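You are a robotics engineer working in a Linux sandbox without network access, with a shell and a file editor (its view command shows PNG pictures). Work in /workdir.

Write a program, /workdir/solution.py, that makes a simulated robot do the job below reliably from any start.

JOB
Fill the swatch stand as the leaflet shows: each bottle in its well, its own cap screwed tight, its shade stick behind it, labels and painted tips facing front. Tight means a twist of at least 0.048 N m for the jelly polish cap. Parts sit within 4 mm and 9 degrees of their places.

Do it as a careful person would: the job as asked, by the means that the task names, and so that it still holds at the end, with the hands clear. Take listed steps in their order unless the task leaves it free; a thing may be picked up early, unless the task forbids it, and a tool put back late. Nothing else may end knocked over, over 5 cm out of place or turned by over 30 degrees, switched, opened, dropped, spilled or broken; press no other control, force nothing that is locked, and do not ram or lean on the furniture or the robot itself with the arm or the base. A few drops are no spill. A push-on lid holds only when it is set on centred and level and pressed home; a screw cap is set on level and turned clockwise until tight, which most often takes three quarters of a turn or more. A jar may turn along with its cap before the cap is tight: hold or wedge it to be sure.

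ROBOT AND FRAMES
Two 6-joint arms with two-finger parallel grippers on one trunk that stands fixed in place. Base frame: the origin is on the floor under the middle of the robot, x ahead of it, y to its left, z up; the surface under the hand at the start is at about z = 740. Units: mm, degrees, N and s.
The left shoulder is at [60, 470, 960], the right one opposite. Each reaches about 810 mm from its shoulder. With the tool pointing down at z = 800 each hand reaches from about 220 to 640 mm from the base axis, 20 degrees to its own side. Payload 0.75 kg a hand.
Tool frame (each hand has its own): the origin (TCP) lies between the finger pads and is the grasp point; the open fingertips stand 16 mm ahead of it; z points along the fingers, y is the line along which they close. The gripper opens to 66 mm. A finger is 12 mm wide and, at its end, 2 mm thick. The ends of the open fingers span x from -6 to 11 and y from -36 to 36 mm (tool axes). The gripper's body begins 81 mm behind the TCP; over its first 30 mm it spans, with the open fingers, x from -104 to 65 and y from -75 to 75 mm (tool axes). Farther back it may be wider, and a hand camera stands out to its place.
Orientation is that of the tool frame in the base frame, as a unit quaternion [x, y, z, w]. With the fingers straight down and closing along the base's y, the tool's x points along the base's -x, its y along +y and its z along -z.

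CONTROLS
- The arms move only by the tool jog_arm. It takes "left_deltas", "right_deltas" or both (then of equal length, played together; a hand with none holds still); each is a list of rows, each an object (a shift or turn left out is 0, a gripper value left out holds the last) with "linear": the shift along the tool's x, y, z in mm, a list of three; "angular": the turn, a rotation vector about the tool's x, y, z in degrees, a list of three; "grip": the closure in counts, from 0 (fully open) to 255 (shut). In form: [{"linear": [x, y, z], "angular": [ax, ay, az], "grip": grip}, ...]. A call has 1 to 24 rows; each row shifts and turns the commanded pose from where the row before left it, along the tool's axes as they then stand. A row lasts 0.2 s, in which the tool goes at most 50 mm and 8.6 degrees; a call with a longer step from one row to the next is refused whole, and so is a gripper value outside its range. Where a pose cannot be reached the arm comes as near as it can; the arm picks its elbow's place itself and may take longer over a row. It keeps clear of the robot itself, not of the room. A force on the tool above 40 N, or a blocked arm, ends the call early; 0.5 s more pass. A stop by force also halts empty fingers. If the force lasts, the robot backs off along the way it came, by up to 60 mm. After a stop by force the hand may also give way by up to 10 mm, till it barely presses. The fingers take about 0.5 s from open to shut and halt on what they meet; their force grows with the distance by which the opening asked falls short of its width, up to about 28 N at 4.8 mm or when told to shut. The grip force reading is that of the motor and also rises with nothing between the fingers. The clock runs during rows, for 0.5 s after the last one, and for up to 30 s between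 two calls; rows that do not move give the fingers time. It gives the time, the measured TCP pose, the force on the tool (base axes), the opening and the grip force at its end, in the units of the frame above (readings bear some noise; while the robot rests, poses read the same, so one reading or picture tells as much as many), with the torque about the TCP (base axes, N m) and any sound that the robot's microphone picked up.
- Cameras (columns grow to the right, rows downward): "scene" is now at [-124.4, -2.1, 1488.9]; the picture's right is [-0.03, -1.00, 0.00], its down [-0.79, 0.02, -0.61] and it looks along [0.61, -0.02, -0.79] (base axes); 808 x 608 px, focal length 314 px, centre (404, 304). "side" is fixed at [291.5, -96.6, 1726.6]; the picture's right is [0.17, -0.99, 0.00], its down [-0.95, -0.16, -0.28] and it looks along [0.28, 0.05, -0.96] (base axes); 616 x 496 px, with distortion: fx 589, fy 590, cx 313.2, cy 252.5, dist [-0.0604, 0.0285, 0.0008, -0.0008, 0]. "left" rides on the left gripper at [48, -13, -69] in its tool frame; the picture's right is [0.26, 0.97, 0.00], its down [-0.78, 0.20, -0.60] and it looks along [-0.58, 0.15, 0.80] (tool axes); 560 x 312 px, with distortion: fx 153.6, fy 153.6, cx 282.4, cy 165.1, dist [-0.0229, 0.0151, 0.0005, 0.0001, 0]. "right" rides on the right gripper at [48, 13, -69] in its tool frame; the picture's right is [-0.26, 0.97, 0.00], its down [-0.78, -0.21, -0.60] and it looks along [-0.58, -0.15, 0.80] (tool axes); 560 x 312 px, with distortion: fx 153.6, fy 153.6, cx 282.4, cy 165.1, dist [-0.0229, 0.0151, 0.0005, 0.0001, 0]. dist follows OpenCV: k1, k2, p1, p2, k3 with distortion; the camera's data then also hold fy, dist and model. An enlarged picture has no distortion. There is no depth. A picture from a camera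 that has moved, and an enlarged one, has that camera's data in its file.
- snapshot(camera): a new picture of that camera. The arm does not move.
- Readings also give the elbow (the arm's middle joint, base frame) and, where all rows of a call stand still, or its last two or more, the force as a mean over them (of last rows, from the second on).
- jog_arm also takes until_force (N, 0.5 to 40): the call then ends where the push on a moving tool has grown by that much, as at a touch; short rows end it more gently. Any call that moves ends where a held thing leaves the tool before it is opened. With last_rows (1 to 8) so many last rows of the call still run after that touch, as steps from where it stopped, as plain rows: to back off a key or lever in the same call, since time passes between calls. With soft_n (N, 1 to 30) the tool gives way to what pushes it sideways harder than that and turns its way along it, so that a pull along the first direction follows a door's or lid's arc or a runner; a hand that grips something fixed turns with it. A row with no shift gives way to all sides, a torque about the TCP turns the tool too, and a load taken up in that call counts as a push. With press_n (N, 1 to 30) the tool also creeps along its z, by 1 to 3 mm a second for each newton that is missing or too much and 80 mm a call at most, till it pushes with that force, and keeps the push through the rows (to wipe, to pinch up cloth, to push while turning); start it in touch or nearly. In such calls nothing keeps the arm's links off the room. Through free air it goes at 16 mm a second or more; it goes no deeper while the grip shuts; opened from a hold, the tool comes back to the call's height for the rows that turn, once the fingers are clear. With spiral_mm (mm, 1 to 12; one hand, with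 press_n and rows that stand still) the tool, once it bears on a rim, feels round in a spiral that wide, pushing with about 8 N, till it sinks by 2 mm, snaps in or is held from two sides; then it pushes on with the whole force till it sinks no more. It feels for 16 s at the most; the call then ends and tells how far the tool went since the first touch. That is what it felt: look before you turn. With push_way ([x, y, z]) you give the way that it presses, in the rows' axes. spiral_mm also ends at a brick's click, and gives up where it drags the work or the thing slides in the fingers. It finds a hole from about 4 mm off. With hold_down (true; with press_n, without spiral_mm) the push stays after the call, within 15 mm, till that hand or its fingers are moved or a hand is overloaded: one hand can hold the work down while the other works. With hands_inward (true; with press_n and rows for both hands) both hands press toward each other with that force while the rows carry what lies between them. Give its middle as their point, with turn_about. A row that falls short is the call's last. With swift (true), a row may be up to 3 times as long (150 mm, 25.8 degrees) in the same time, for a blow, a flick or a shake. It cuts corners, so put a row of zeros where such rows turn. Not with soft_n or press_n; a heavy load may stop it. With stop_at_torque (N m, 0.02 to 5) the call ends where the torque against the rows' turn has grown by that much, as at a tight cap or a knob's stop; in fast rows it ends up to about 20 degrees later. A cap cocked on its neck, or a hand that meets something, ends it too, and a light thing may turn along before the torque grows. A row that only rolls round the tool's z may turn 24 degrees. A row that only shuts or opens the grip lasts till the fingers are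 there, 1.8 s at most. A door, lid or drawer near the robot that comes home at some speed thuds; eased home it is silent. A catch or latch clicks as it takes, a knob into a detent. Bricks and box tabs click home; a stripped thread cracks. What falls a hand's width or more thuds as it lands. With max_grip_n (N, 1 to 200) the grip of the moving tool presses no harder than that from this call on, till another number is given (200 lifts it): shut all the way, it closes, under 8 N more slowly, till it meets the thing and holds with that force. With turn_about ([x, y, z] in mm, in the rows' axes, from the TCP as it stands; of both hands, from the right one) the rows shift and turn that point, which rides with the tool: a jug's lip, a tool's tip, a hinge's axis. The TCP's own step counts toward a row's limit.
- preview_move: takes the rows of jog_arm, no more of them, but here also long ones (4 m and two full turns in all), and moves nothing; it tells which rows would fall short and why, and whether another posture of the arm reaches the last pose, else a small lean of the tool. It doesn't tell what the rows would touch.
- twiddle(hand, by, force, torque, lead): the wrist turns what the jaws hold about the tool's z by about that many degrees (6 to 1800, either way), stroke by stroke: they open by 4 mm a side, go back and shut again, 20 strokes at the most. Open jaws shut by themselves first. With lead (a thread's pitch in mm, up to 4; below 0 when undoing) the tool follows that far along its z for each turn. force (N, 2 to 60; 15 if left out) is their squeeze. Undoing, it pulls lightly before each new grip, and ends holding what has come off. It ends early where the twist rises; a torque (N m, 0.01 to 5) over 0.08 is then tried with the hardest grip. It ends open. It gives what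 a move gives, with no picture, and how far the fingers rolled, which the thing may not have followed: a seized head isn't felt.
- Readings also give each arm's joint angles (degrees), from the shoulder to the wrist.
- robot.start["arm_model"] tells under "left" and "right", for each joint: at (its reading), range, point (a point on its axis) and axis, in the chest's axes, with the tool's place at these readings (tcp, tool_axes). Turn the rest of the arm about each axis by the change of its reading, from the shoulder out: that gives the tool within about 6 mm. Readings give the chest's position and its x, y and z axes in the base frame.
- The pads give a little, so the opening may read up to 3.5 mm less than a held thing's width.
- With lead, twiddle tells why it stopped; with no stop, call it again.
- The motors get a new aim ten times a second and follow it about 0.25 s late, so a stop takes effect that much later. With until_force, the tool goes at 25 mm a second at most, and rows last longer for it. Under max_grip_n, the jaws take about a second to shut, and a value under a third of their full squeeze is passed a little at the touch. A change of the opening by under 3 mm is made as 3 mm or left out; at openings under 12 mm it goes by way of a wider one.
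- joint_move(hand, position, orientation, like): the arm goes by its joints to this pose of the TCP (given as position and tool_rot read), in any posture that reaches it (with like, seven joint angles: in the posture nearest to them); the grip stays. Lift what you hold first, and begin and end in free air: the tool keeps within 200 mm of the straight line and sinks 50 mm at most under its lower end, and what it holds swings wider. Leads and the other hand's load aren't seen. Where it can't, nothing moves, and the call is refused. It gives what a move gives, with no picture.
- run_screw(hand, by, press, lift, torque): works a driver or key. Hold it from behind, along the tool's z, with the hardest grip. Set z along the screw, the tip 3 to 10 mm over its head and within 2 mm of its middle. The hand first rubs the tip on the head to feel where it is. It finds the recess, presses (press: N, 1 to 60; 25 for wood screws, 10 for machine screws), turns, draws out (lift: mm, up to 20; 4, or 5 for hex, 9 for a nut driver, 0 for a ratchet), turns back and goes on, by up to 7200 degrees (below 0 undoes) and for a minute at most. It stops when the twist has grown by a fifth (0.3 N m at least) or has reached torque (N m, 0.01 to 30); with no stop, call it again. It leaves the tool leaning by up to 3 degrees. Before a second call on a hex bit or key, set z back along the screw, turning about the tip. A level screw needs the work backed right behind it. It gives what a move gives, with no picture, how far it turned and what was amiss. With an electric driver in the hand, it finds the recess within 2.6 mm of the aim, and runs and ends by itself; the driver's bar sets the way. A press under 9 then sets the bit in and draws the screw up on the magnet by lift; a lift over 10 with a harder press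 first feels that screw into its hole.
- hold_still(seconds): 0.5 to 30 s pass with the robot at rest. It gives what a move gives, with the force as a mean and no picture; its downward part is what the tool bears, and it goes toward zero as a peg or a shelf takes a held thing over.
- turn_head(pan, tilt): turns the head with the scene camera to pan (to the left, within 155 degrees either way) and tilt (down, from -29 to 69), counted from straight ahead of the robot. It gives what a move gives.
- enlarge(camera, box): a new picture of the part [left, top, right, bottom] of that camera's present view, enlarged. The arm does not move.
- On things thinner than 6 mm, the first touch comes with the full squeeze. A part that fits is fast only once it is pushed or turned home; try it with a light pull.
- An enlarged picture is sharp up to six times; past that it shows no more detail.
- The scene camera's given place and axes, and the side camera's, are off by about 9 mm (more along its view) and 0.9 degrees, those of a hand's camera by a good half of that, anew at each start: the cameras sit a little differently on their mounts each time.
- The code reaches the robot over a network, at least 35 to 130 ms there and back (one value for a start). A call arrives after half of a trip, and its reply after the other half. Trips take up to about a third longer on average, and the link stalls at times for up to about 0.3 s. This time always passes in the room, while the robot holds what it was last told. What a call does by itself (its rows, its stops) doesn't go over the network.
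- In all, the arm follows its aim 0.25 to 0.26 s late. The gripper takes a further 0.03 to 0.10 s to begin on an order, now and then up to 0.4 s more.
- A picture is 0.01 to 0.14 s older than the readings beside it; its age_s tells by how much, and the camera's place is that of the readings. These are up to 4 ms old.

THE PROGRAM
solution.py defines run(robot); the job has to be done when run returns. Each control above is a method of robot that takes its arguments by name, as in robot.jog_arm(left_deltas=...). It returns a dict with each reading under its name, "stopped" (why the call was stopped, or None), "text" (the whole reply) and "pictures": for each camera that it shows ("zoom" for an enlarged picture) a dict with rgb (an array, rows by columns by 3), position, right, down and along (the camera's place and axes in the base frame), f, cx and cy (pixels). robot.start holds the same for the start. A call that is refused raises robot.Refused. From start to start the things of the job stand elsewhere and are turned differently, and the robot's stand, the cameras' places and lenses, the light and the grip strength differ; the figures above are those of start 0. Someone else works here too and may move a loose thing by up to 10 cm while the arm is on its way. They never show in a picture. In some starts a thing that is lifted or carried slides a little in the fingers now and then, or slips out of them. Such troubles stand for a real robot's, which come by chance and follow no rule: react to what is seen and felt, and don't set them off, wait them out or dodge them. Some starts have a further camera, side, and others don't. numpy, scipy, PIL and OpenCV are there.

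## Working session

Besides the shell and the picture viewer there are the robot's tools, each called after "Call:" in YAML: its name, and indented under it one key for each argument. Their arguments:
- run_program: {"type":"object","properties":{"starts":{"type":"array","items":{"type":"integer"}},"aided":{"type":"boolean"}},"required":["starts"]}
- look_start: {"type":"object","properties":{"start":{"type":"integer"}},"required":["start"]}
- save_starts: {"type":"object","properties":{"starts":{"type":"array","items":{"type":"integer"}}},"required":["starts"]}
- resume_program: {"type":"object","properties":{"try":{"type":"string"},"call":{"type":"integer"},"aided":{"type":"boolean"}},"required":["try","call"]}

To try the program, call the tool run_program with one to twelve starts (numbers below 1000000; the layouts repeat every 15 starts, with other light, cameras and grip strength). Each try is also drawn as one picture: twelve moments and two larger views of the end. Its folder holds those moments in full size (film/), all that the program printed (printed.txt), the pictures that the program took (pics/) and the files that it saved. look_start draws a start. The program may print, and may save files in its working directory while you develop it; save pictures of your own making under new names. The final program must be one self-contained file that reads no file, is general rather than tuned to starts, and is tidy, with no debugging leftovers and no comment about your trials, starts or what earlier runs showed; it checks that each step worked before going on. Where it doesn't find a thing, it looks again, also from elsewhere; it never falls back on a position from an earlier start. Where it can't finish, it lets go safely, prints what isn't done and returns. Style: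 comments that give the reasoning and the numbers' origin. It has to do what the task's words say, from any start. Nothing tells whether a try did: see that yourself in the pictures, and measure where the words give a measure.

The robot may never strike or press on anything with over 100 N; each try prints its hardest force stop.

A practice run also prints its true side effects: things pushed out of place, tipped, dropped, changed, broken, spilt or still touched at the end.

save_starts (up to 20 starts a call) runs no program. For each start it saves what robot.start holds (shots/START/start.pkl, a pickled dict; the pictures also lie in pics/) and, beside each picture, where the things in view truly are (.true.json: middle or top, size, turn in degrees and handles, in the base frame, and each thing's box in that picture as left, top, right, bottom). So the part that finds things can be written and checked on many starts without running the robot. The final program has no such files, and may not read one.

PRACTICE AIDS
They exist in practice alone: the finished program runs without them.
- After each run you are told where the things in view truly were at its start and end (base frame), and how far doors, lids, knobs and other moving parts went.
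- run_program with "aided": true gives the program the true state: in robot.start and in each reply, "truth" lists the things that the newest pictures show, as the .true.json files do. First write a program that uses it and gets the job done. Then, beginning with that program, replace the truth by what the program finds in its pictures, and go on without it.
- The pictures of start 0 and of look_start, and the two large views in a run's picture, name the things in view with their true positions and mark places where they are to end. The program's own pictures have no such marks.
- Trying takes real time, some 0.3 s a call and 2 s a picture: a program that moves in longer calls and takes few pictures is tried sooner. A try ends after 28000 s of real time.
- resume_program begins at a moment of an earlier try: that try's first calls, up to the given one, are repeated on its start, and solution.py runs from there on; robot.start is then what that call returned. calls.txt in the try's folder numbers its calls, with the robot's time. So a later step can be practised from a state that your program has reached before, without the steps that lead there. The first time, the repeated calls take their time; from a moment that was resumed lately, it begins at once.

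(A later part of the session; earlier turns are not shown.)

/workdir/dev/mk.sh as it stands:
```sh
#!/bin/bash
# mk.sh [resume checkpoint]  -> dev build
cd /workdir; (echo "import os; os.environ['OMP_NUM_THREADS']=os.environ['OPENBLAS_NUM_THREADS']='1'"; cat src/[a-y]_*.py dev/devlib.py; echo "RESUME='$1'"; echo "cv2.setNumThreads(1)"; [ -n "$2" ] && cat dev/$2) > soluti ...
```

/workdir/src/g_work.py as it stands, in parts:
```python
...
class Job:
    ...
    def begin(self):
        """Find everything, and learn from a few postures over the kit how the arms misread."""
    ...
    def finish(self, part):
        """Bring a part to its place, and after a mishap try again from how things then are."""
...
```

View /workdir/pics/a.png

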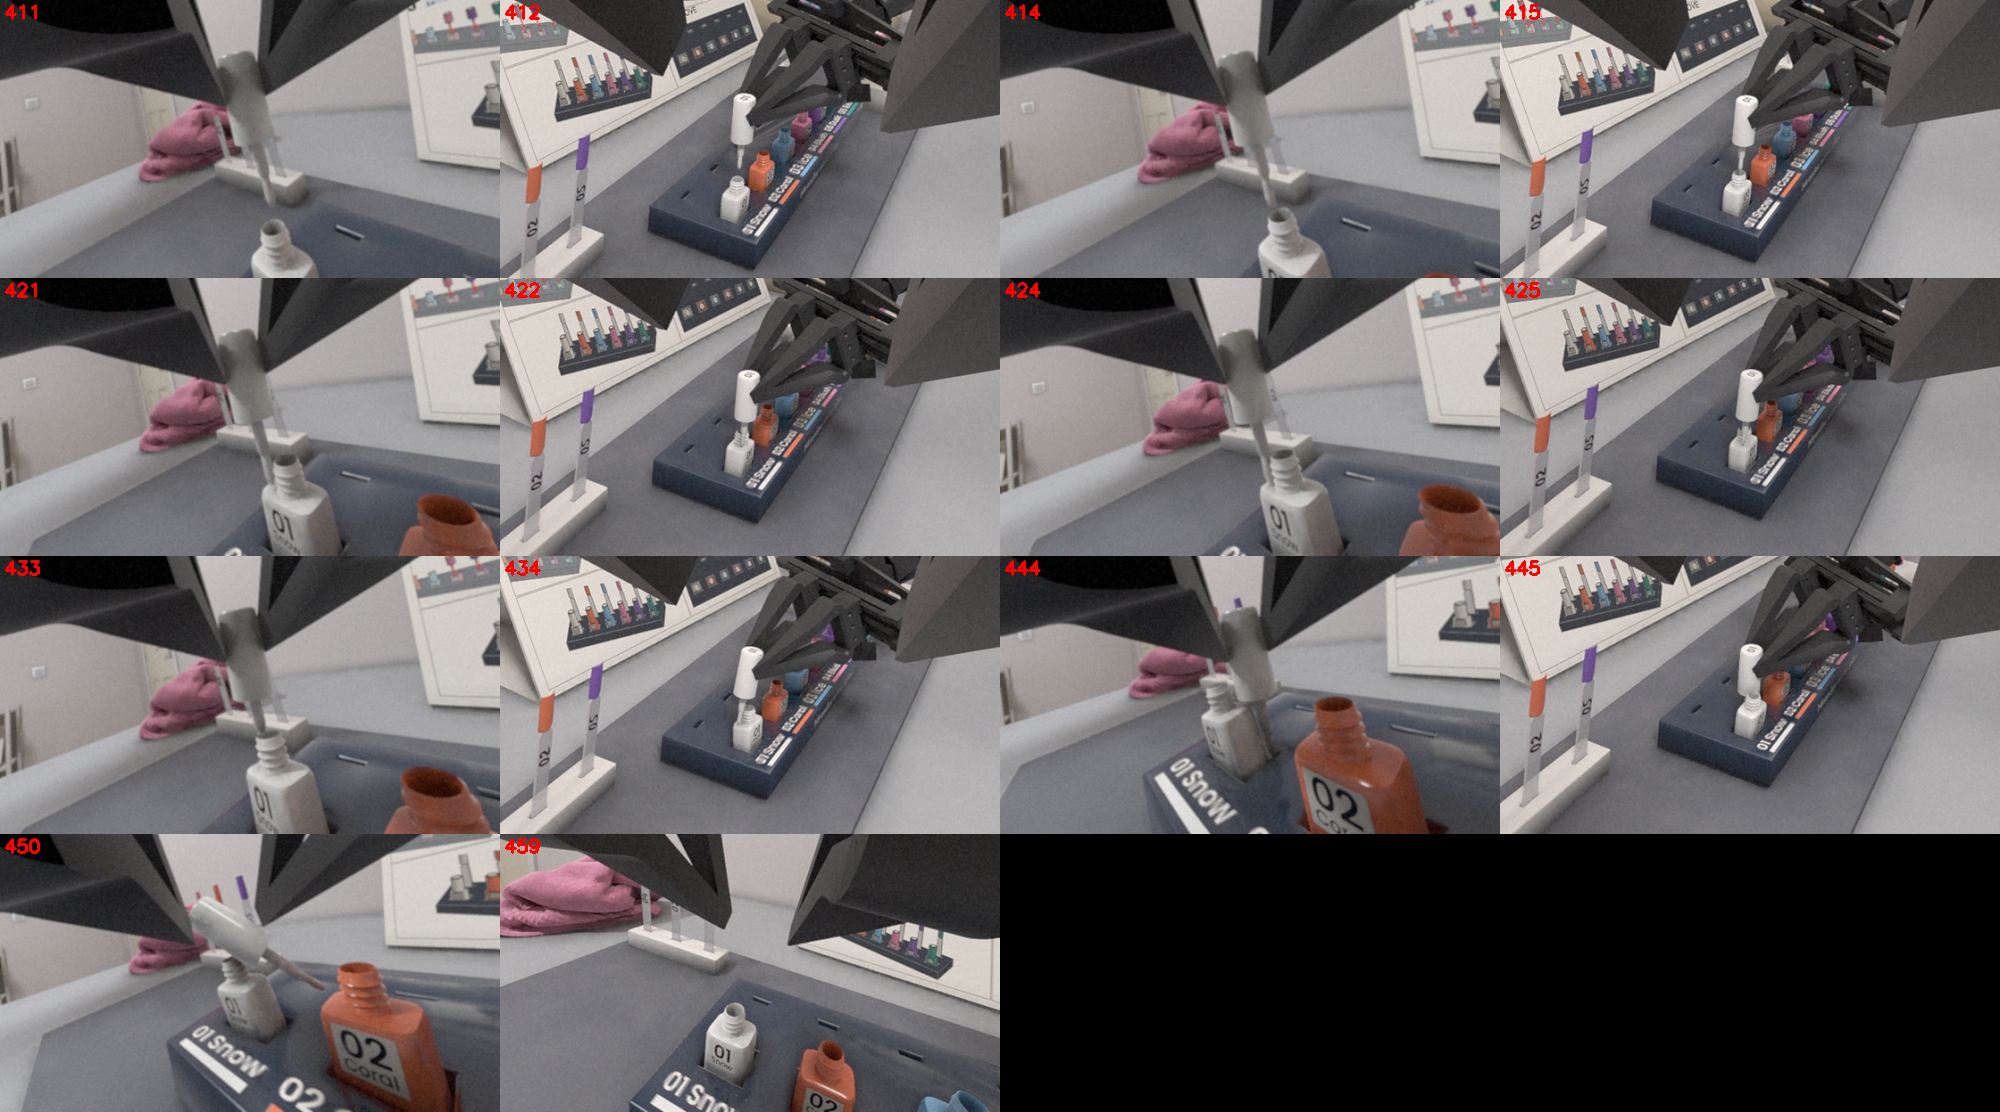

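```bash
cd /workdir; cat dev/devlib.py; cat dev/x13.py dev/x9.py; cat dev/sum.sh
```

```text
# ---------------- development aids ----------------
import pickle,time,traceback,functools,os
np.set_printoptions(precision=1,suppress=True,linewidth=200)
LOG=open('out.txt','w'); NPIC=[0]; T0=time.time(); R=[None]; FITS=[]; JOB=[None]
LIMIT=dict(troubles=8,real=7500)
NUDGES=[]
class Abort(BaseException): pass
def P(*a):
    if NUDGES: print('   nudge',*NUDGES,file=LOG); NUDGES.clear()
    print(*[('%.2f'%x if isinstance(x,(float,np.floating)) else x) for x in a],file=LOG,flush=True)
_print=print
def print(*a,**k):
    if 'file' in k: return _print(*a,**k)
    P('PRINT',*a)
    if str(a[0]).startswith('Trying'):
        LIMIT['troubles']-=1
        if LIMIT['troubles']<0: raise Abort
    else: _print(*a,**k)
def draw(im,view,pts,col):
    for u in view.project(pts)[0]:
        if np.all(abs(u)<5000): cv2.circle(im,tuple(np.round(u*16).astype(int)),8,col,-1,cv2.LINE_AA,4)
def lean(T): return np.r_[T[:3,3],T[:2,2]/RAD,yaw_of(T)] if T[2,2]>.9 else np.r_[T[:3,3],T[:3,2]*100,T[2,0]*100]
def save(w,view,tag,parts=(),kit=True):
    im=(255*(view.image.clip(0,255)/255)**.7).astype(np.uint8)
    if kit:
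        sc=w.screens(view)
        for b in w.kit.landmarks: draw(im,view,b.marks(view,sc)[::2,0],(255,255,0))
    for p in parts:
        if p.bearer: draw(im,view,p.marks(view,w.screens(view,p))[:,0],(255,0,0) if p.shade==5 else (0,255,0))
    if view.camera is not w.eye: im=np.ascontiguousarray(im[::-1,::-1])
    cv2.putText(im,f'{NPIC[0]} {tag}',(4,16),0,.5,(255,0,0),2)
    cv2.imwrite(f'v{NPIC[0]:03d}.jpg',im[...,::-1],[cv2.IMWRITE_JPEG_QUALITY,93])
    pickle.dump(dict(picture=view.picture,camera=view.camera.name,tag=tag,state=getattr(view,'before',None) or state(w),truth=R[0].truth),open(f'v{NPIC[0]:03d}.pkl','wb'))
    NPIC[0]+=1; return NPIC[0]-1
class Proxy:
    def __init__(s,robot,calls=0): s._r=robot; s.calls=calls; s.start=robot.start; s.Refused=robot.Refused; s.truth=None; s.clock=0; s.pics=0
    def __getattr__(s,k):
        def f(**kw):
            if time.time()-T0>LIMIT['real'] or os.path.exists('/workdir/STOP'): raise Abort
            r=getattr(s._r,k)(**kw); s.calls+=1; s.pics+=k in('enlarge','snapshot')
            if r.get('truth') and k in('enlarge','snapshot'): s.truth=r['truth']
            if 'left_position' in r: s.last=r
            s.clock=r.get('clock',s.clock)
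            snd=[l for l in r.get('text','').split('\n') if 'sound' in l or 'heard' in l or 'short' in l]
            if r.get('stopped') or snd: P('   !!',s.calls,k,r.get('stopped'),snd,r.get('left_joint angles'),r.get('right_joint angles'))
            return r
        return f
def things(t):
    if isinstance(t,dict): t=t.get('things',None) or [x for v in t.values() if isinstance(v,(list,dict)) for x in things(v)]
    return t or []
def true_thing(p):
    c=[t for t in things(R[0].truth) if p.name.split()[0] in t['name']]
    if not c or not p.bearer: return None,None
    m=apply(p.pose,{'b':20,'c':4.3,'s':50}[p.name[0]]*Z)+ORIGIN
    t=min(c,key=lambda t:np.linalg.norm(np.array(t['centre'])-m)); return t,np.array(t['centre'])-m
def truth_of(w,p):
    t,e=true_thing(p)
    return 'TRUE-est %s y%s t%s'%(e,t.get('yaw'),t.get('tilt')) if t else ''
try: K=int(os.getcwd().split('start')[-1].split('_')[0])
except Exception: K=0
ORIGIN=np.array([583.5 if K%15 in(3,12,13,14) else 533.5,-98 if K%15==11 else -48,772])
def state(w):
    B=w.belief.bodies; idx=lambda b:None if b is None else -1 if b is w.belief else B.index(b)
    return dict(calls=R[0].calls,doubt=w.belief.doubt.copy(),bodies=[(idx(b.bearer),b.place) for b in B],
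        extra=[{k:v for k,v in b.__dict__.items() if k in('joints','ways','surplus','aim','reading','opening','grey','final_grip','torque','mode')} for b in B],
        clutter=[c.corners for c in w.clutter],tight=[B.index(c) for c in JOB[0].finished] if JOB[0] else [])
def put_state(w,d):
    B=w.belief.bodies; w.clutter=[Solid(c,spacing=6) for c in d['clutter']]
    for b,x in zip(B,d['extra']): b.__dict__.update(x)
    w.belief.restore((d['doubt'],[(None if i is None else w.belief if i<0 else B[i],p) for i,p in d['bodies']]))
    if JOB[0]: JOB[0].finished={B[i] for i in d['tight']}
def wrap(cls,name):
    def deco(f):
        g=getattr(cls,name); setattr(cls,name,lambda *a,**k:f(g,*a,**k))
    return deco
@wrap(Job,'__init__')
def _(g,j,*a): g(j,*a); JOB[0]=j
@wrap(World,'fit')
def _(g,w,*a):
    r=g(w,*a); FITS.append('%.2f'%r); return r
@wrap(World,'locate')
def _(g,w,v):
    v.before=state(w); return g(w,v)
def shares(w,v): return ''.join('%d'%min(9,v.shares[b]*10) if b in v.shares else '.' for b in w.kit.landmarks)
@wrap(World,'hand_view')
def _(g,w,arm,*a):
    T=arm.tool; v=g(w,arm,*a); w.lastviews=getattr(w,'lastviews',[])+[v]; v.twist=twist_between(T,arm.tool); FITS.clear()
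    if a and not getattr(w,'inwatch',0): P('  glance',save(w,v,'glance',a),shares(w,v),'%.1f'%np.linalg.norm(v.twist[3:]))
    if not a: P('  cal',save(w,v,'cal'),shares(w,v),v.twist,'bias',arm.place,'base',lean(inverse(arm.base.pose)),'stand',lean(w.kit.stand.pose)[[0,1,5]])
    return v
def seen(g,w,p,tag,*a):
    T=p.pose; w.lastviews=[]; w.inwatch=1
    try: return g(w,*a)
    finally:
        w.inwatch=0
        P('  %s'%tag,*[save(w,v,tag+' '+p.name,[p]) for v in w.lastviews],'#%d'%R[0].calls,*['%s %.1f'%(shares(w,v),np.linalg.norm(v.twist[3:])) for v in w.lastviews],'/'.join(FITS),*(('d',twist_between(T,p.pose),'at',lean(p.pose),truth_of(w,p)) if p.bearer else ()))
@wrap(World,'watch')
def _(g,w,p,*a): return seen(g,w,p,'see',p,*a)
@wrap(World,'watch_load')
def _(g,w,arm,*a): return seen(g,w,arm.load,'held',arm,*a)
@wrap(World,'find')
def _(g,w,parts,views):
    m=g(w,parts,views)
    if views[0].camera is not w.eye: return m
    P('FIND','#%d'%R[0].calls,[save(w,v,'scene',w.parts) for v in views if not hasattr(v,'saved') and not setattr(v,'saved',1)],' '.join('%s%s:%s'%(p.name[0],p.shade+1,'-' if not p.bearer else '%.0f'%(10*m[p]-.5)+('' if any(p.is_at(s) for s in p.seat_poses) else str(lean(p.pose).round().astype(int)))) for p in parts),'blocks',*[lean(b.pose)[[0,1,5]] for b in w.kit.landmarks]); return m
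@wrap(World,'calibrate_camera')
def _(g,w,arm):
    T=arm.camera.place; r=g(w,arm); P('mount',arm.name,r,twist_between(T,arm.camera.place)); return r
_next=next_step
def next_step(w,p,*a):
    t=time.process_time(); r=_next(w,p,*a); arm,T,g,fin=r; tool=T@g[0]
    P(' plan',arm.name,'tilt %.0f'%(math.acos(-tool[2,2])/RAD),'res %.0f elbow %.0f'%(arm.reserve(tool),arm.joints_for(tool)[2]),lean(T).round(),'final' if fin else '','cpu %.1f'%(time.process_time()-t)); return r
def checkpoint(j):
    pickle.dump(dict(state(j.world),pics={c:{**x,'rgb':x['rgb'][:,:,:1]*0} for c,x in R[0].start['pictures'].items()},start={k:v for k,v in R[0].start.items() if k.startswith(('left','right'))}),open(f'ck{R[0].calls}.pkl','wb'))
def step(name):
    @wrap(Job,name)
    def _(g,j,*a,**k):
        checkpoint(j)
        P(name.upper(),*[x.name for x in a if isinstance(x,Part)],k or '','#%d clock %.0f real %.0f cpu %.0f'%(R[0].calls,R[0].clock,time.time()-T0,time.process_time()),'stand',lean(j.kit.stand.pose)[[0,1,5]]); return g(j,*a,**k)
for n in('take','put','tighten','recover','look_round','hunt','set_down'): step(n)
@wrap(Job,'lower')
def _(g,j,arm,T,stride=3.):
    g(j,arm,T,stride); P('  lower',twist_between(T,arm.load.pose),'at',arm.load.pose[:3,3])
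@wrap(Job,'enter')
def _(g,j,arm,spin,point,mouth,rock):
    j.entry=point,mouth; n=R[0].calls
    try: return g(j,arm,spin,point,mouth,rock)
    finally: P('  ENTERED' ,R[0].calls-n); j.entry=None
RUNS=[]
@wrap(Arm,'run_up')
def _(g,arm,tool,point,away):
    s0=arm.surplus; g(arm,tool,point,away); NUDGES.append('(%.1f %.1f %.0f)'%tuple(twist_between(tool,arm.tool,point)[3:]))
    RUNS.append((arm.side,arm.joints,arm.joints-arm.joints_for(tool),s0,arm.ways)); pickle.dump(RUNS,open('runs.pkl','wb'))
@wrap(Arm,'sink')
def _(g,arm,pt,depth,rock=0):
    g(arm,pt,depth,rock); p=arm.load
    if getattr(JOB[0],'entry',None):
        point,mouth=JOB[0].entry; o=apply(p.pose,point)-np.r_[apply(p.goal,point)[:2],mouth]
        NUDGES.append('%s(%.1f %.1f %.1f)'%('w' if rock else 'v' if depth>0 else '^',*o))
@wrap(Job,'twist')
def _(g,j,arm):
    r=g(j,arm); P('  twist %.3f'%r,'#%d'%R[0].calls,arm.hand.opening,R[0].last[arm.name+'_grip_force'],apply(arm.tool,PINCH)); return r
@wrap(Job,'plan_strokes')
def _(g,j,cap):
    r=g(j,cap); P(' strokes',r[0].name,'tilt %.0f'%(math.acos(-r[1][2,2])/RAD),r[2],r[3]); return r
@wrap(Arm,'shut')
def _(g,arm,f):
    g(arm,f)
    if f!=TURNING_GRIP: P('  shut',arm.hand.opening,R[0].last[arm.name+'_grip_force'])
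_run=run
def run(robot):
    R[0]=Proxy(robot)
    if RESUME:
        d=pickle.load(open('/workdir/runs/'+RESUME,'rb')); robot.start['pictures']=d['pics']; R[0].calls=d['calls']
        @wrap(Job,'begin')
        def _(g,j): put_state(j.world,d)
    try: _run(R[0])
    except Abort: P('ABORT'); _print('ABORT')
    except Exception: P(traceback.format_exc()); _print('CRASH')
    P('END #%d clock %.0f real %.0f cpu %.0f pics %d'%(R[0].calls,R[0].clock,time.time()-T0,time.process_time(),R[0].pics))
@wrap(Job,'land')
def _(g,j,arm,T):
    JOB[0].landing=T; g(j,arm,T); JOB[0].landing=None
    if arm.load.name[0]=='b': j.world.watch_load(arm,True)
@wrap(Arm,'sink')
def _(g,arm,pt,depth,rock=0):
    g(arm,pt,depth,rock); T=getattr(JOB[0],'landing',None)
    if T is not None: NUDGES.append('L%.1f>%.1f'%(depth,(arm.load.pose-T)[2,3]))
def work(j):
    j.begin()
    r=R[0].hold_still(seconds=0.5)
    for arm in j.arms: arm.read(r); arm.aim=arm.reading; arm.hand.fade(0)
    j.world.kit.stand.loosen(sliding(.5,1.5))
    j.attempt(j.recover)
    for part in j.world.parts[13:14]: j.finish(part)
    j.attempt(j.look_round)
Job.work=work
def quick(j):
    j.begin(); P_=j.world.parts
    for s in ((0,2) if K%2 else (4,0)):
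        for part in P_[s::6]: j.finish(part)
Job.work=quick
Job.tighten=lambda j,cap: j.finished.add(cap)
#!/bin/bash
# sum.sh RUN : short summary of each start of a run
cd /workdir/runs; for d in $1*; do echo; echo "== $d"; grep -E "^(TAKE|PUT|TIGHTEN|PRINT|END|SET|HUNT|ABORT|Traceback|  ENTERED|   !!)" $d/out.txt | awk '{ if ($1=="TAKE"||$1=="PUT"||$1=="TIGHTEN") { if (!q) printf " %s%s%s%s", substr($1,1,2), substr($2,1,1), substr($3,2,1), (FULL?$5:"") } else if ($1=="ENTERED") printf "(%s)",$2; else if ($1=="!!") { if (n++<3) print "\n" substr($0,1,130) } else print "\n" substr($0,1,130) }' FULL=$2; done
```

```bash
cd /workdir; cat > dev/x15.py <<'E'
def quick(j):
    j.begin(); P_=j.world.parts
    for part in P_[:7]: j.finish(part)
Job.work=quick
Job.tighten=lambda j,cap: j.finished.add(cap)
E
dev/mk.sh "" x15.py
```

```text
(no output)
```

Call:
run_program:
  starts: [750012,750011]

```text
start 750012: the program ran to its end; ended at 809 s after 402 calls; force stops 0; side effects: none; picture: runs/055_start750012/film.png
truly, at the start (base frame, mm): jelly polish bottle middle [573.0, 187.0, 768.0], turned -90.0 degrees; shade stick middle [666.0, -243.0, 800.0], turned -90.0 degrees; jelly polish bottle middle [528.0, 124.0, 768.0], turned -127.0 degrees; shade stick middle [666.0, 190.0, 800.0], turned -90.0 degrees; jelly polish bottle middle [573.0, 232.0, 768.0], turned -90.0 degrees; shade stick middle [666.0, -329.0, 800.0], turned -90.0 degrees; jelly polish bottle middle [523.0, 232.0, 768.0], turned -90.0 degrees; shade stick middle [666.0, 233.0, 800.0], turned -90.0 degrees; jelly polish bottle middle [578.0, 130.0, 768.0], turned -5.0 degrees; shade stick middle [666.0, 147.0, 800.0], turned -90.0 degrees; jelly polish bottle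 middle [523.0, 187.0, 768.0], turned -90.0 degrees; shade stick middle [666.0, -286.0, 800.0], turned -90.0 degrees; jelly polish cap middle [523.0, -328.0, 782.0], turned -90.0 degrees; jelly polish cap middle [573.0, -283.0, 782.0], turned -90.0 degrees; jelly polish cap middle [523.0, -238.0, 782.0], turned -90.0 degrees; jelly polish cap middle [573.0, -328.0, 782.0], turned -90.0 degrees
truly, at the end (base frame, mm): jelly polish bottle middle [583.0, 68.0, 779.0], turned -90.0 degrees; shade stick middle [665.0, -243.0, 800.0], turned -90.0 degrees; jelly polish bottle middle [583.0, 21.0, 779.0], turned -88.0 degrees; shade stick middle [665.0, 190.0, 800.0], turned -90.0 degrees; jelly polish bottle middle [583.0, -25.0, 779.0], turned -91.0 degrees; shade stick middle [665.0, -329.0, 800.0], turned -90.0 degrees; jelly polish bottle middle [583.0, -71.0, 779.0], turned -91.0 degrees; shade stick middle [665.0, 233.0, 800.0], turned -90.0 degrees; jelly polish bottle middle [583.0, -117.0, 779.0], turned -90.0 degrees; shade stick middle [665.0, 147.0, 800.0], turned -90.0 degrees; jelly polish bottle middle [584.0, -163.0, 779.0], turned -92.0 degrees; shade stick middle [665.0, -286.0, 800.0], turned -90.0 degrees; jelly polish cap middle [583.0, 68.0, 798.0], turned -86.0 degrees; jelly polish cap middle [573.0, -283.0, 782.0], turned -90.0 degrees; jelly polish cap middle [523.0, -238.0, 782.0], turned -90.0 degrees; jelly polish cap middle [573.0, -328.0, 782.0], turned -90.0 degrees
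Not done: cap 02 Coral, cap 03 Ice, cap 04 Blush, cap 05 Dusk, cap 06 Reef, stick 01 Snow, stick 02 Coral, stick 03 Ice, stick 04 Blush, stick 05 Dusk, stick 06 Reef

start 750011: the program ran to its end; ended at 785 s after 403 calls; force stops 0; side effects: none; picture: runs/055_start750011/film.png
truly, at the start (base frame, mm): jelly polish bottle middle [523.0, 137.0, 768.0], turned -90.0 degrees; shade stick middle [616.0, -293.0, 800.0], turned -90.0 degrees; jelly polish bottle middle [473.0, 92.0, 768.0], turned -90.0 degrees; shade stick middle [616.0, 140.0, 800.0], turned -90.0 degrees; jelly polish bottle middle [541.0, 198.0, 768.0], turned 11.0 degrees; shade stick middle [616.0, -379.0, 800.0], turned -90.0 degrees; jelly polish bottle middle [473.0, 182.0, 768.0], turned -90.0 degrees; shade stick middle [616.0, 183.0, 800.0], turned -90.0 degrees; jelly polish bottle middle [523.0, 92.0, 768.0], turned -90.0 degrees; shade stick middle [616.0, 97.0, 800.0], turned -90.0 degrees; jelly polish bottle middle [473.0, 137.0, 768.0], turned -90.0 degrees; shade stick middle [616.0, -336.0, 800.0], turned -90.0 degrees; jelly polish cap middle [473.0, -378.0, 782.0], turned -90.0 degrees; jelly polish cap middle [523.0, -333.0, 782.0], turned -90.0 degrees; jelly polish cap middle [473.0, -288.0, 782.0], turned -90.0 degrees; jelly polish cap middle [523.0, -378.0, 782.0], turned -90.0 degrees
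truly, at the end (base frame, mm): jelly polish bottle middle [533.0, 18.0, 779.0], turned -90.0 degrees; shade stick middle [615.0, -293.0, 800.0], turned -90.0 degrees; jelly polish bottle middle [533.0, -29.0, 779.0], turned -91.0 degrees; shade stick middle [615.0, 140.0, 800.0], turned -90.0 degrees; jelly polish bottle middle [533.0, -75.0, 779.0], turned -90.0 degrees; shade stick middle [615.0, -379.0, 800.0], turned -90.0 degrees; jelly polish bottle middle [533.0, -121.0, 779.0], turned -90.0 degrees; shade stick middle [615.0, 183.0, 800.0], turned -90.0 degrees; jelly polish bottle middle [533.0, -167.0, 779.0], turned -91.0 degrees; shade stick middle [615.0, 97.0, 800.0], turned -90.0 degrees; jelly polish bottle middle [533.0, -212.0, 779.0], turned -90.0 degrees; shade stick middle [615.0, -336.0, 800.0], turned -90.0 degrees; jelly polish cap middle [533.0, 18.0, 798.0], turned -104.0 degrees; jelly polish cap middle [523.0, -333.0, 782.0], turned -90.0 degrees; jelly polish cap middle [473.0, -288.0, 782.0], turned -90.0 degrees; jelly polish cap middle [523.0, -378.0, 782.0], turned -90.0 degrees
Not done: cap 02 Coral, cap 03 Ice, cap 04 Blush, cap 05 Dusk, cap 06 Reef, stick 01 Snow, stick 02 Coral, stick 03 Ice, stick 04 Blush, stick 05 Dusk, stick 06 Reef
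```

```bash
cd /workdir; dev/sum.sh 055; awk '/^TAKE cap/{f=1} f' runs/055_start750012/out.txt | cut -c1-220
```

```text
== 055_start750011
 TAb1 PUb1(8) TAb2 PUb2 TAb2 PUb2(8) TAb3 PUb3 TAb3 PUb3(9) TAb4 PUb4 TAb4 PUb4(9) TAb5 PUb5 TAb5 PUb5(8) TAb6 PUb6 TAb6 PUb6(9) TAc1 PUc1(7)(8)
PRINT Not done: cap 02 Coral, cap 03 Ice, cap 04 Blush, cap 05 Dusk, cap 06 Reef, stick 01 Snow, stick 02 Coral, stick 03 Ice, sti

END #403 clock 784 real 1206 cpu 143 pics 168

== 055_start750012
 TAb1 PUb1(8) TAb2 PUb2 TAb2 PUb2(8) TAb3 PUb3 TAb3 PUb3(8) TAb4 PUb4 TAb4 PUb4(8) TAb5 PUb5
PRINT Trying again, since bottle 05 Dusk is not where it was thought to be.
 TAb5 PUb5(9) TAb6 PUb6 TAb6 PUb6(8) TAc1 PUc1(8)(9)
PRINT Not done: cap 02 Coral, cap 03 Ice, cap 04 Blush, cap 05 Dusk, cap 06 Reef, stick 01 Snow, stick 02 Coral, stick 03 Ice, sti

END #402 clock 808 real 1238 cpu 180 pics 177
TAKE cap 01 Snow  #365 clock 736 real 1132 cpu 167 stand [-0.3  0.7  0. ]
 plan right tilt 65 res 23 elbow 115 [ -61. -281.    6.   -0.    0.   60.]  cpu 0.0
  see 153 #370 96994 3.5 0.87/0.84/0.84 d [ 0.6  0.9  0.   0.   0.3 -0.2] at [ -60.5 -280.3    5.3    0.6   -0.2   -0. ] 
   nudge (0.8 0.1 -0)
  see 154 #372 969.6 0.7 0.90 d [ 0.1  0.1  0.  -0.2  0.1  0.1] at [ -60.7 -280.2    5.4    0.6   -0.3    0. ] 
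   nudge (0.0 -0.6 0)
  glance 155 967.0 0.5
  shut 15.20 22.10
  held 156 #377 96995 0.5 0.66/0.69/0.74 d [ 1.4 -0.9 -0.1  1.7  0.5  1.2] at [ -57.9 -279.5   44.7   -1.6   -1.    -0.5] 
PUT cap 01 Snow  #377 clock 763 real 1165 cpu 172 stand [-1.1  1.   0.1]
 plan right tilt 63 res 7 elbow 46 [ -1. 116.  20.   0.   0.   0.] final cpu 0.0
  held 157 158 #381 98.5. 0.8 98.5. 1.6 0.65/0.51/0.90/0.66/0.89/0.64 d [-0.7  1.5 -0.6  1.6  1.6 -2.7] at [  1.7 118.1  59.6   1.1   1.7   0.3] 
   nudge (0.6 -1.2 -1)
  held 159 160 #384 97.5. 0.8 98.5. 0.6 0.88/0.69/0.88/0.68/0.88/0.69 d [ 0.2  0.2 -0.6  0.5 -0.7 -0.2] at [  1.6 114.8  54.9   0.1   0.   -0.6] 
   nudge (-0.6 -0.7 0) (-0.5 0.0 -1) v(-0.8 -0.9 -4.2)
  held 161 162 #389 96.6. 1.1 98.4. 0.4 0.87/0.68/0.90/0.80/0.90/0.76 d [ 0.2  0.3 -0.4  0.5 -0.6 -0.4] at [ -0.3 114.5  46.4   0.8   0.4  -0.3] 
  ENTERED 8
   nudge (-0.3 0.3 0)
  held 163 164 #392 95.6. 1.1 98.5. 0.3 1.00/0.81 d [ 0.2  0.2 -0.2  0.4 -0.8 -0.6] at [  0.9 115.7  31.7  -0.1   0.   -0.1] 
   nudge (0.7 0.3 -0) (0.5 -0.3 1) v(1.0 -0.4 -0.3) w(0.9 0.3 -4.2)
  held 165 166 #398 95.5. 0.5 98.4. 0.2 0.96/0.81 d [ 0.1  0.   0.6 -0.3 -0.3 -0.6] at [  0.7 115.5  22.2  -0.1  -0.3   0.8] 
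  ENTERED 9
  see 167 #401 96.6. 0.5 0.91 d [ 0.  -0.1 -0.   0.1 -0.3  2.3] at [ -0.3 115.4  22.3  -0.1  -0.    0.1] 
PRINT Not done: cap 02 Coral, cap 03 Ice, cap 04 Blush, cap 05 Dusk, cap 06 Reef, stick 01 Snow, stick 02 Coral, stick 03 Ice, stick 04 Blush, stick 05 Dusk, stick 06 Reef
END #402 clock 808 real 1238 cpu 180 pics 177
```

```bash
cd /workdir; sed -n 362,410p runs/048_start750012/calls.txt | tr '\n' ';'; echo; cat runs/048_start750012/pics/414_zoom.json; echo; ls runs/055_start750012 | head -5; cat dev/h1.py | head -40; grep -n "PUT bottle 05" -A14 runs/055_start750012/out.txt | cut -c1-250 | head -40
```

```text
362 687.1 s enlarge;363 689.2 s jog_arm;364 692.3 s jog_arm;365 692.4 s enlarge;366 699.1 s jog_arm;367 701.2 s jog_arm;368 701.3 s enlarge;369 701.7 s enlarge;370 704.9 s jog_arm;371 705.0 s enlarge;372 705.5 s enlarge;373 708.6 s jog_arm;374 710.4 s jog_arm;375 712.0 s jog_arm;376 715.2 s jog_arm;377 715.3 s enlarge;378 715.8 s enlarge;379 718.8 s jog_arm;380 718.9 s enlarge;381 719.2 s enlarge;382 722.2 s jog_arm;383 724.9 s jog_arm;384 727.5 s jog_arm;385 730.2 s jog_arm;386 731.8 s jog_arm;387 735.0 s jog_arm;388 738.3 s jog_arm;389 738.4 s enlarge;390 738.8 s enlarge;391 740.9 s jog_arm;392 743.7 s jog_arm;393 746.7 s jog_arm;394 750.0 s jog_arm;395 753.2 s jog_arm;396 754.8 s jog_arm;397 758.0 s jog_arm;398 761.2 s jog_arm;399 761.3 s enlarge;400 762.1 s enlarge;401 764.3 s jog_arm;402 766.3 s jog_arm;403 767.4 s jog_arm;404 769.2 s jog_arm;405 769.3 s enlarge;406 771.8 s jog_arm;407 777.3 s jog_arm;408 778.5 s jog_arm;409 779.3 s joint_move;410 780.3 s jog_arm;
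{"position": [533.2, -10.9, 846.5], "right": [-0.762, 0.5832, 0.2813], "down": [0.1258, -0.2927, 0.9479], "along": [0.6352, 0.7577, 0.1497], "f": 228.9, "cx": 294.5, "cy": 247.8, "age_s": 0.116}
calls.txt
ck104.pkl
ck113.pkl
ck129.pkl
ck138.pkl
from lib import *
r=sys.argv[1]; w=World(Rb0); last=None
for f in sorted(glob.glob(rundir(r)+'/v*.pkl')):
    n=int(f[-7:-4]); w,v=load(r,n,w)
    cur=np.array([lean(b.place)[[0,1,5]] for b in w.kit.landmarks[1:]])
    if last is not None and abs(cur-last).max()>float(sys.argv[2]): print(n-1,prev,cur.ravel())
    last=cur; prev=v.d['tag']+' '+v.d['camera']
155:PUT bottle 05 Dusk  #256 clock 502 real 774 cpu 104 stand [-0.8 -0.1  0.3]
156- plan left tilt 36 res 30 elbow 69 [-130.   47.  -32.    0.    0.   90.]  cpu 0.2
157-  held 106 107 #259 977.. 1.2 97... 5.9 0.72/0.68/0.97/0.68/1.00/0.74 d [ 4.7  0.2 -0.5 -0.8  0.6 -1. ] at [-128.6   48.6  -10.7   -0.9   -5.3   89.1] 
158-   nudge (0.7 -0.5 1)
159-  held 108 109 #262 998.. 0.6 97... 0.5 0.86/0.62/0.85/0.60/0.85/0.62 d [-0.4  0.  -0.3 -0.4  0.1 -0.3] at [-129.5   46.6  -24.    -0.5   -0.1   89.7] 
160-   nudge (0.9 0.0 1)
161-  held 110 111 #265 998.. 0.1 77... 0.4 0.88/0.43/0.94/0.37/0.95/0.34 d [-0.2 -0.1 -0.2  0.2  0.1 -0.1] at [-128.9   47.   -28.5   -0.1    0.2   89.7] 
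162-   nudge L13.5>-1.6
163-  held 112 113 #268 996.. 0.3 97... 1.3 0.93/0.50/0.94/0.46/0.91/0.44 d [-0.  -0.1 -0.2 -0.2  0.1 -0.3] at [-129.1   48.3  -33.9    0.3    0.1   90. ] 
164-  see 114 #271 987.. 0.5 0.31/0.40 d [0. 0. 0. 0. 0. 0.] at [-129.    48.3  -32.     0.     0.    90. ] 
165-PRINT Trying again, since bottle 05 Dusk is not where it was thought to be.
166-RECOVER  #271 clock 524 real 814 cpu 111 stand [-1.   0.   0.2]
167-LOOK_ROUND  #274 clock 530 real 818 cpu 111 stand [-1.   0.   0.2]
168-FIND #280 [115, 116, 117] b1:19 b2:20 b3:20 b4:20 b5:8[-131   48  -32    0    0   90] b6:9[-61 235 -24   0   0   0] c1:9 c2:10 c3:9 c4:10 c5:9 c6:8 s1:8 s2:9 s3:8 s4:9 s5:8 s6:9 blocks [0. 0. 0.] [-0.8  0.3  0.1] [ 0.1 -0.  -0. ] [0.1 0.2 0.1] [-
169-TAKE bottle 05 Dusk  #280 clock 536 real 871 cpu 137 stand [-0.8  0.3  0.1]
--
178:PUT bottle 05 Dusk  #289 clock 582 real 896 cpu 141 stand [-0.8  0.3  0.1]
179- plan right tilt 34 res 31 elbow 62 [ -1. -69. -13.   0.   0.   0.] final cpu 0.1
180-  held 122 123 #293 975.4 0.9 98..6 4.3 0.82/0.66/0.77/0.67/0.77/0.71 d [-0.   0.8  0.1 -0.7  0.2 -0.3] at [ -2.8 -69.9  21.9   1.6   0.5   0.9] 
181-   nudge (-0.2 0.2 0)
182-  held 124 125 #296 975.0 0.5 98..6 0.4 0.77/0.76/0.74/0.72/0.73/0.74 d [ 0.2  0.4  0.1 -0.3 -0.2 -0.1] at [  0.1 -67.8   5.    0.5  -0.1   0. ] 
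183-   nudge (-0.2 -0.8 -0) v(0.1 -0.5 -1.1) w(0.0 -0.9 -2.8) w(-0.1 -0.6 -4.6)
184-  held 126 127 #302 .76.0 0.3 98..7 0.5 0.58/0.60/0.52/0.53/0.56/0.68 d [ 0.2  0.2  0.1 -0.1 -0.2 -0.2] at [ -0.6 -69.5  -4.8   1.1  -0.1   0.5] 
185-  ENTERED 9
186-  lower [0.5 0.1 0.2 0.2 0.3 1.3] at [ -0.1 -68.7 -12.7]
187-  see 128 #306 975.0 0.3 0.87 d [ 0.1  0.   1.3 -0.1  0.2  0.1] at [ -0.4 -68.8 -12.9   0.   -0.1   1.5] 
188-TAKE bottle 06 Reef  #307 clock 619 real 972 cpu 148 stand [-0.5  0.2  0.1]
189- plan left tilt 36 res 17 elbow 96 [-61. 235. -24.  -0.   0.   0.]  cpu 0.2
190-  see 129 #313 96.9. 0.9 0.94 d [ 0.1 -0.   0.7  0.1  0.1 -0.1] at [-61.  235.3 -24.1  -0.2  -0.1   0.8] 
191-   nudge (-0.5 -0.9 1)
192-  see 130 #315 97.7. 0.9 0.89 d [ 0.  -0.   0.2  0.1  0.  -0.1] at [-60.9 235.3 -24.2  -0.3  -0.2   1. ] 
```

```bash
cd /workdir; cat src/c_vision.py
```

```text
# --------------------------------------------------------------------------------------
# Seeing: the outlines of the solids are laid onto the edges in a picture
# --------------------------------------------------------------------------------------
def camera_pose(picture):
    u, _, v = np.linalg.svd(np.array([picture['right'], picture['down'], picture['along']]).T)
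    return pose(u @ v, picture['position'])


class Camera(Body):
    """grey is the colour of the bare table in it, by which its cast and brightness are evened out."""
    TABLE_GREY = 150

    def __init__(self, robot, name, bearer, place):
        super().__init__(bearer, place)
        self.robot, self.name, self.grey = robot, name, self.TABLE_GREY

    def look(self, focal=0, points=None):
        """A view of that focal length round points, or a wider one if it takes that to show them."""
        whole = self.robot.start['pictures'][self.name]
        size = np.array(whole['rgb'].shape[1::-1])
        local = Z[None] if points is None else apply(inverse(self.pose), points)
        pixels = (whole['f'] * local[:, :2] / local[:, 2:].clip(1) + (whole['cx'], whole['cy'])).clip(0, size)
        span = size / np.clip(min(focal / whole['f'], *(size / (np.ptp(pixels, axis=0) + 1))), 1, 6)
        corner = np.clip((pixels.min(0) + pixels.max(0) - span) / 2, 0, size - span)
        corners = [int(value) for value in (*corner, *(corner + span))]
        return View(self.robot.enlarge(camera=self.name, box=corners)['pictures']['zoom'], self)


class View:
    """An enlarged picture; these have no distortion. It is good for as long as its camera stays."""

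    def __init__(self, picture, camera):
        self.picture, self.camera = picture, camera
        self.image = (picture['rgb'] * (camera.TABLE_GREY / camera.grey)).astype(np.float32)
        self.size = np.array(self.image.shape[1::-1])
        self.focal = picture['f']
        self.centre = np.array([picture['cx'], picture['cy']]) - 0.5    # pixel middles
        self.shares = {}        # for each block in view, the share of its outline that was found

    @property
    def pose(self):
        return self.camera.pose

    @property
    def pixels(self):
        return np.dstack(np.meshgrid(*map(np.arange, self.size)))

    @cached_property
    def colours(self):
        """For each pixel its chroma and its shade: 0 for grey and white, -1 for other colours."""
        smooth = cv2.GaussianBlur(self.image, (0, 0), 0.8)
        grey = smooth.mean(2)
        chroma = np.linalg.norm(smooth - grey[..., None], axis=2)
        hues = smooth @ HUES.T.astype(np.float32)
        plain = chroma < np.maximum(0.15 * grey, 11)        # what the cast and the grain make
        return chroma, np.select([plain, hues.max(2) > 0.9 * chroma], [0, hues.argmax(2)], -1)

    def cover(self, shapes):
        """Which pixels lie within the outlines of (solid, pose) pairs."""
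        mask = np.zeros(self.image.shape[:2], np.uint8)
        for solid, frame in shapes:
            corners = self.project(apply(frame, solid.corners))[0].clip(-9999, 9999)
            cv2.fillConvexPoly(mask, cv2.convexHull(corners.round().astype(np.int32)), 1)
        return mask > 0

    def project(self, points):
        """Pixels and depths of points."""
        local = (points - self.pose[:3, 3]) @ self.pose[:3, :3]
        depth = np.maximum(local[..., 2], 1e-3)
        return self.centre + self.focal * local[..., :2] / depth[..., None], depth

    def shows(self, points, border=4):
        pixels, depth = self.project(points)
        return ((pixels > border) & (pixels < self.size - 1 - border)).all(-1) & (depth > 20)

    def on_level(self, pixels, z):
        """The points at height z that these pixels show."""
        flat = (pixels - self.centre) / self.focal
        rays = np.concatenate([flat, np.ones_like(flat[..., :1])], -1) @ self.pose[:3, :3].T
        return self.pose[:3, 3] + rays * (z - self.pose[2, 3]) / rays[..., 2:]

    @property
    def scale(self):
        """Pixels to the mm on the mat in the picture's middle; that may lie at the horizon."""
        distance = np.linalg.norm(self.pose[:3, 3] - self.on_level(self.size / 2, MAT_Z))
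        return max(self.focal / distance, 0.4)

    def square(self, width):
        """A square of pixels that is about width mm wide."""
        return np.ones((1 + 2 * int(width * self.scale / 2),) * 2)

    def sample(self, pixels, image=None):
        image = self.image if image is None else image
        grid = pixels.reshape(len(pixels), -1, 2).astype(np.float32)
        values = cv2.remap(image, grid, None, cv2.INTER_LINEAR, borderMode=cv2.BORDER_REPLICATE)
        return values.reshape(pixels.shape[:-1] + image.shape[2:])

    def normals(self, marks):
        """Pixels of outline marks, and the outward unit normals there."""
        pixels = self.project(marks[:, 0])[0]
        along = unit(self.project(marks[:, 0] + 0.05 * marks[:, 1])[0] - pixels)
        outward = self.project(marks[:, 0] + 0.05 * marks[:, 2])[0] - pixels
        normals = along[:, ::-1] * (1, -1)
        return pixels, normals * np.sign((normals * outward).sum(1, keepdims=True))

    def edges(self, marks, radius):
        """For each mark the nearest fitting edge within radius pixels: pixel, normal, weight."""
        pixels, normals = self.normals(marks)
        across = np.arange(-radius - 3, radius + 3.1, 0.5)
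        lines = pixels[:, None] + across[:, None] * normals[:, None]
        aside = 1.5 * normals[:, None, ::-1] * (1, -1)
        profile = sum(self.sample(lines + k * aside) for k in (-1, 0, 1)) / 3
        slope = 2 * gaussian_filter1d(profile, 1.6, axis=1, order=1)
        step = marks[:, 3:]
        strength = np.where(step.any(2), (slope * step).sum(2).clip(0), np.linalg.norm(slope, axis=2))
        peaks = (strength >= np.roll(strength, 1, 1)) & (strength > np.roll(strength, -1, 1))
        merit = (np.sqrt(strength) * np.exp(-0.5 * (across / radius) ** 2)
                 * (peaks & (abs(across) <= radius)))
        best, rows = merit.argmax(1).clip(1, len(across) - 2), np.arange(len(marks))
        before, peak, after = (strength[rows, best + k] for k in (-1, 0, 1))
        vertex = (0.5 * (before - after) / np.minimum(before - 2 * peak + after, -1e-6)).clip(-1, 1)
        # The grain makes slopes of about one grey level a pixel; ten are a clear edge.
        weights = ((peak - 1.5) / 10).clip(0, 1) * (merit.max(1) > 0)
        return pixels + (across[best] + vertex / 2)[:, None] * normals, normals, weights

    def evidence(self, marks, points, blur):
        """How well the marks lie on edges (0 to 1), for many sets of their points."""
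        pixels, steps = self.project(points)[0], marks[:, 3]
        left, top = low = (pixels.min((0, 1)) - 4 * blur).clip(0, self.size - 8).astype(int)
        right, bottom = (pixels.max((0, 1)) + 4 * blur).clip(low + 8, self.size).astype(int)
        smooth = cv2.GaussianBlur(self.image[top:bottom, left:right], (0, 0), blur)
        normals, fit = self.normals(marks)[1], np.zeros(points.shape[:2])
        for step in np.unique(steps, axis=0):
            chosen = (steps == step).all(1)
            channel = smooth @ (step if step.any() else unit(LIGHTER)).astype(np.float32)
            across, down = (cv2.Sobel(channel, -1, *order, scale=blur / 8) for order in ((1, 0), (0, 1)))
            slopes = np.dstack([across, down]) / np.sqrt(across ** 2 + down ** 2 + 9)[..., None]
            slope = np.einsum('smk,mk->sm', self.sample(pixels[:, chosen] - low, slopes), normals[chosen])
            fit[:, chosen] = slope.clip(0) ** 2 if step.any() else 0.6 * slope ** 2
        return fit * ((pixels > 0) & (pixels < self.size)).all(-1)


def moved(frame, marks):
    """Outline marks after a motion."""
    result = marks.copy()
    result[:, :3] = marks[:, :3] @ frame[:3, :3].T
    result[:, 0] += frame[:3, 3]
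    return result


def hidden(eye, points, screens):
    """Which points are hidden from eye by any of the (solid, pose) pairs."""
    result = np.zeros(len(points), bool)
    middles = np.array([apply(frame, solid.middle) - eye for solid, frame in screens]).reshape(-1, 3)
    asides = (middles ** 2).sum(1)[:, None] - (middles @ unit(points - eye).T) ** 2
    for (solid, frame), aside in zip(screens, asides):
        near = aside < solid.radius ** 2
        if near.any():
            back = inverse(frame)
            result[near] |= solid.hides(apply(back, eye), apply(back, points[near]))
    return result


def visible_marks(view, solids, frame, screens, alike=False):
    """The outline marks that a view shows of solids at a pose. Between solids that are alike
    in colour there is no edge."""
    eye = apply(inverse(frame), view.pose[:3, 3])
    marks = [solid.outline(eye) for solid in solids]
    if alike:
        marks = [m[~np.any([other.hides(eye, m[:, 0], 9 if (other.step == solid.step).all() else 1)
                            for other in solids], 0)] for solid, m in zip(solids, marks)]
    marks = moved(frame, np.concatenate(marks))
    marks = marks[view.shows(marks[:, 0])]
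    return marks[~hidden(view.pose[:3, 3], marks[:, 0], screens)]


def pixel_rates(view, points, normals, pivot):
    """How fast points move along the normals in the picture as a twist about pivot grows."""
    pixels, depth = view.project(points)
    outward = ((pixels - view.centre) * normals).sum(1)
    rates = np.c_[view.focal * normals, -outward] / depth[:, None] @ view.pose[:3, :3].T
    return np.c_[np.cross(points - pivot, rates) * RAD, rates]


def sweep(view, marks, middle, reach):
    """The level motion that lays marks best on edges, of all within reach mm and 30 degrees."""
    marks = marks[::1 + len(marks) // 250]
    steps = np.linspace(-reach, reach, 71)
    places, best = grid(steps, steps, [0]), (0, HERE)
    for yaw in range(-30, 31, 2) if len(marks) else ():
        turned = motion(np.r_[yaw * Z, 0 * Z], middle)
        fits = view.evidence(moved(turned, marks), apply(turned, marks[:, 0]) + places[:, None], 2.5).mean(1)
        if fits.max() > best[0]:
            best = fits.max(), shift(places[fits.argmax()]) @ turned
    return best[1]


def rough_twist(view, marks, pivot, doubt):
    """Find the twist that lays marks on edges by drawing many and breeding from the best."""
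    random = np.random.default_rng(0)
    marks = marks[random.permutation(len(marks))[:200]]
    rates = pixel_rates(view, marks[:, 0], view.normals(marks)[1], pivot)
    stiffness, best, scatter = np.linalg.inv(doubt), np.zeros((1, 6)), doubt
    for stage in range(7):
        width = math.sqrt(np.percentile((rates @ scatter * rates).sum(1), 75))      # in pixels
        if width < 1.5:
            break
        count = int(np.clip(150 * width, 400, 800 if stage else 3000))
        twists = best[random.integers(len(best), size=count)]
        twists[len(best):] += random.multivariate_normal(
            np.zeros(6), scatter / (4 if stage else 1), count - len(best), check_valid='ignore')
        turns = Rotation.from_rotvec(-twists[:, :3] * RAD).as_matrix()
        fits = view.evidence(marks, (marks[:, 0] - pivot) @ turns + pivot + twists[:, None, 3:],
                             np.clip(width / 3, 1, 7))
        merit = min(len(marks), 100) * fits.mean(1) - 0.5 * (twists @ stiffness * twists).sum(1)
        best = twists[np.argsort(-merit)[:30]]
        scatter = np.cov(best.T) + doubt / 2000
    return best[0]


def align(view, marks_at, pivot, doubt):
    """Move a model onto the edges in a view.

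    marks_at(twist) gives the model's visible marks after a twist about pivot, whose covariance is
    doubt. Gives the twist, its new covariance and the share of the marks that then lie on edges.
    """
    twist, stiffness = np.zeros(6), np.linalg.inv(doubt)
    for radius in (None, 5, 3, 2):
        marks = marks_at(twist)
        if len(marks) < 8:
            return np.zeros(6), doubt, 0.0
        if not radius:
            twist = rough_twist(view, marks, pivot, doubt)
            continue
        unmoved = apply(inverse(motion(twist, pivot)), marks[:, 0])
        found, normals, clarity = view.edges(marks, radius)
        # Blur and the model's own faults shift all edges of a neighbourhood alike, outward or
        # inward, by about 0.3 pixels or 0.15 mm.
        bias = np.hypot(0.3, 0.15 * view.focal / view.project(marks[:, 0])[1])
        shared = np.outer(bias, bias) * np.exp(-cdist(unmoved, unmoved, 'sqeuclidean') / 400)
        for _ in range(4):
            points = apply(motion(twist, pivot), unmoved)
            rates = pixel_rates(view, points, normals, pivot + twist[3:])
            misses = ((found - view.project(points)[0]) * normals).sum(1)
            weights = clarity / (1 + (4 * misses / radius) ** 2)        # these shut out false edges
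            weighted = np.linalg.solve(shared + np.diag(1 / (weights + 1e-6)), rates).T
            covariance = np.linalg.inv(weighted @ rates + stiffness)
            twist = twist + covariance @ (weighted @ misses - stiffness @ twist)
    return twist, covariance, float(np.mean((clarity > 0.1) & (abs(misses) < 1.2)))
```

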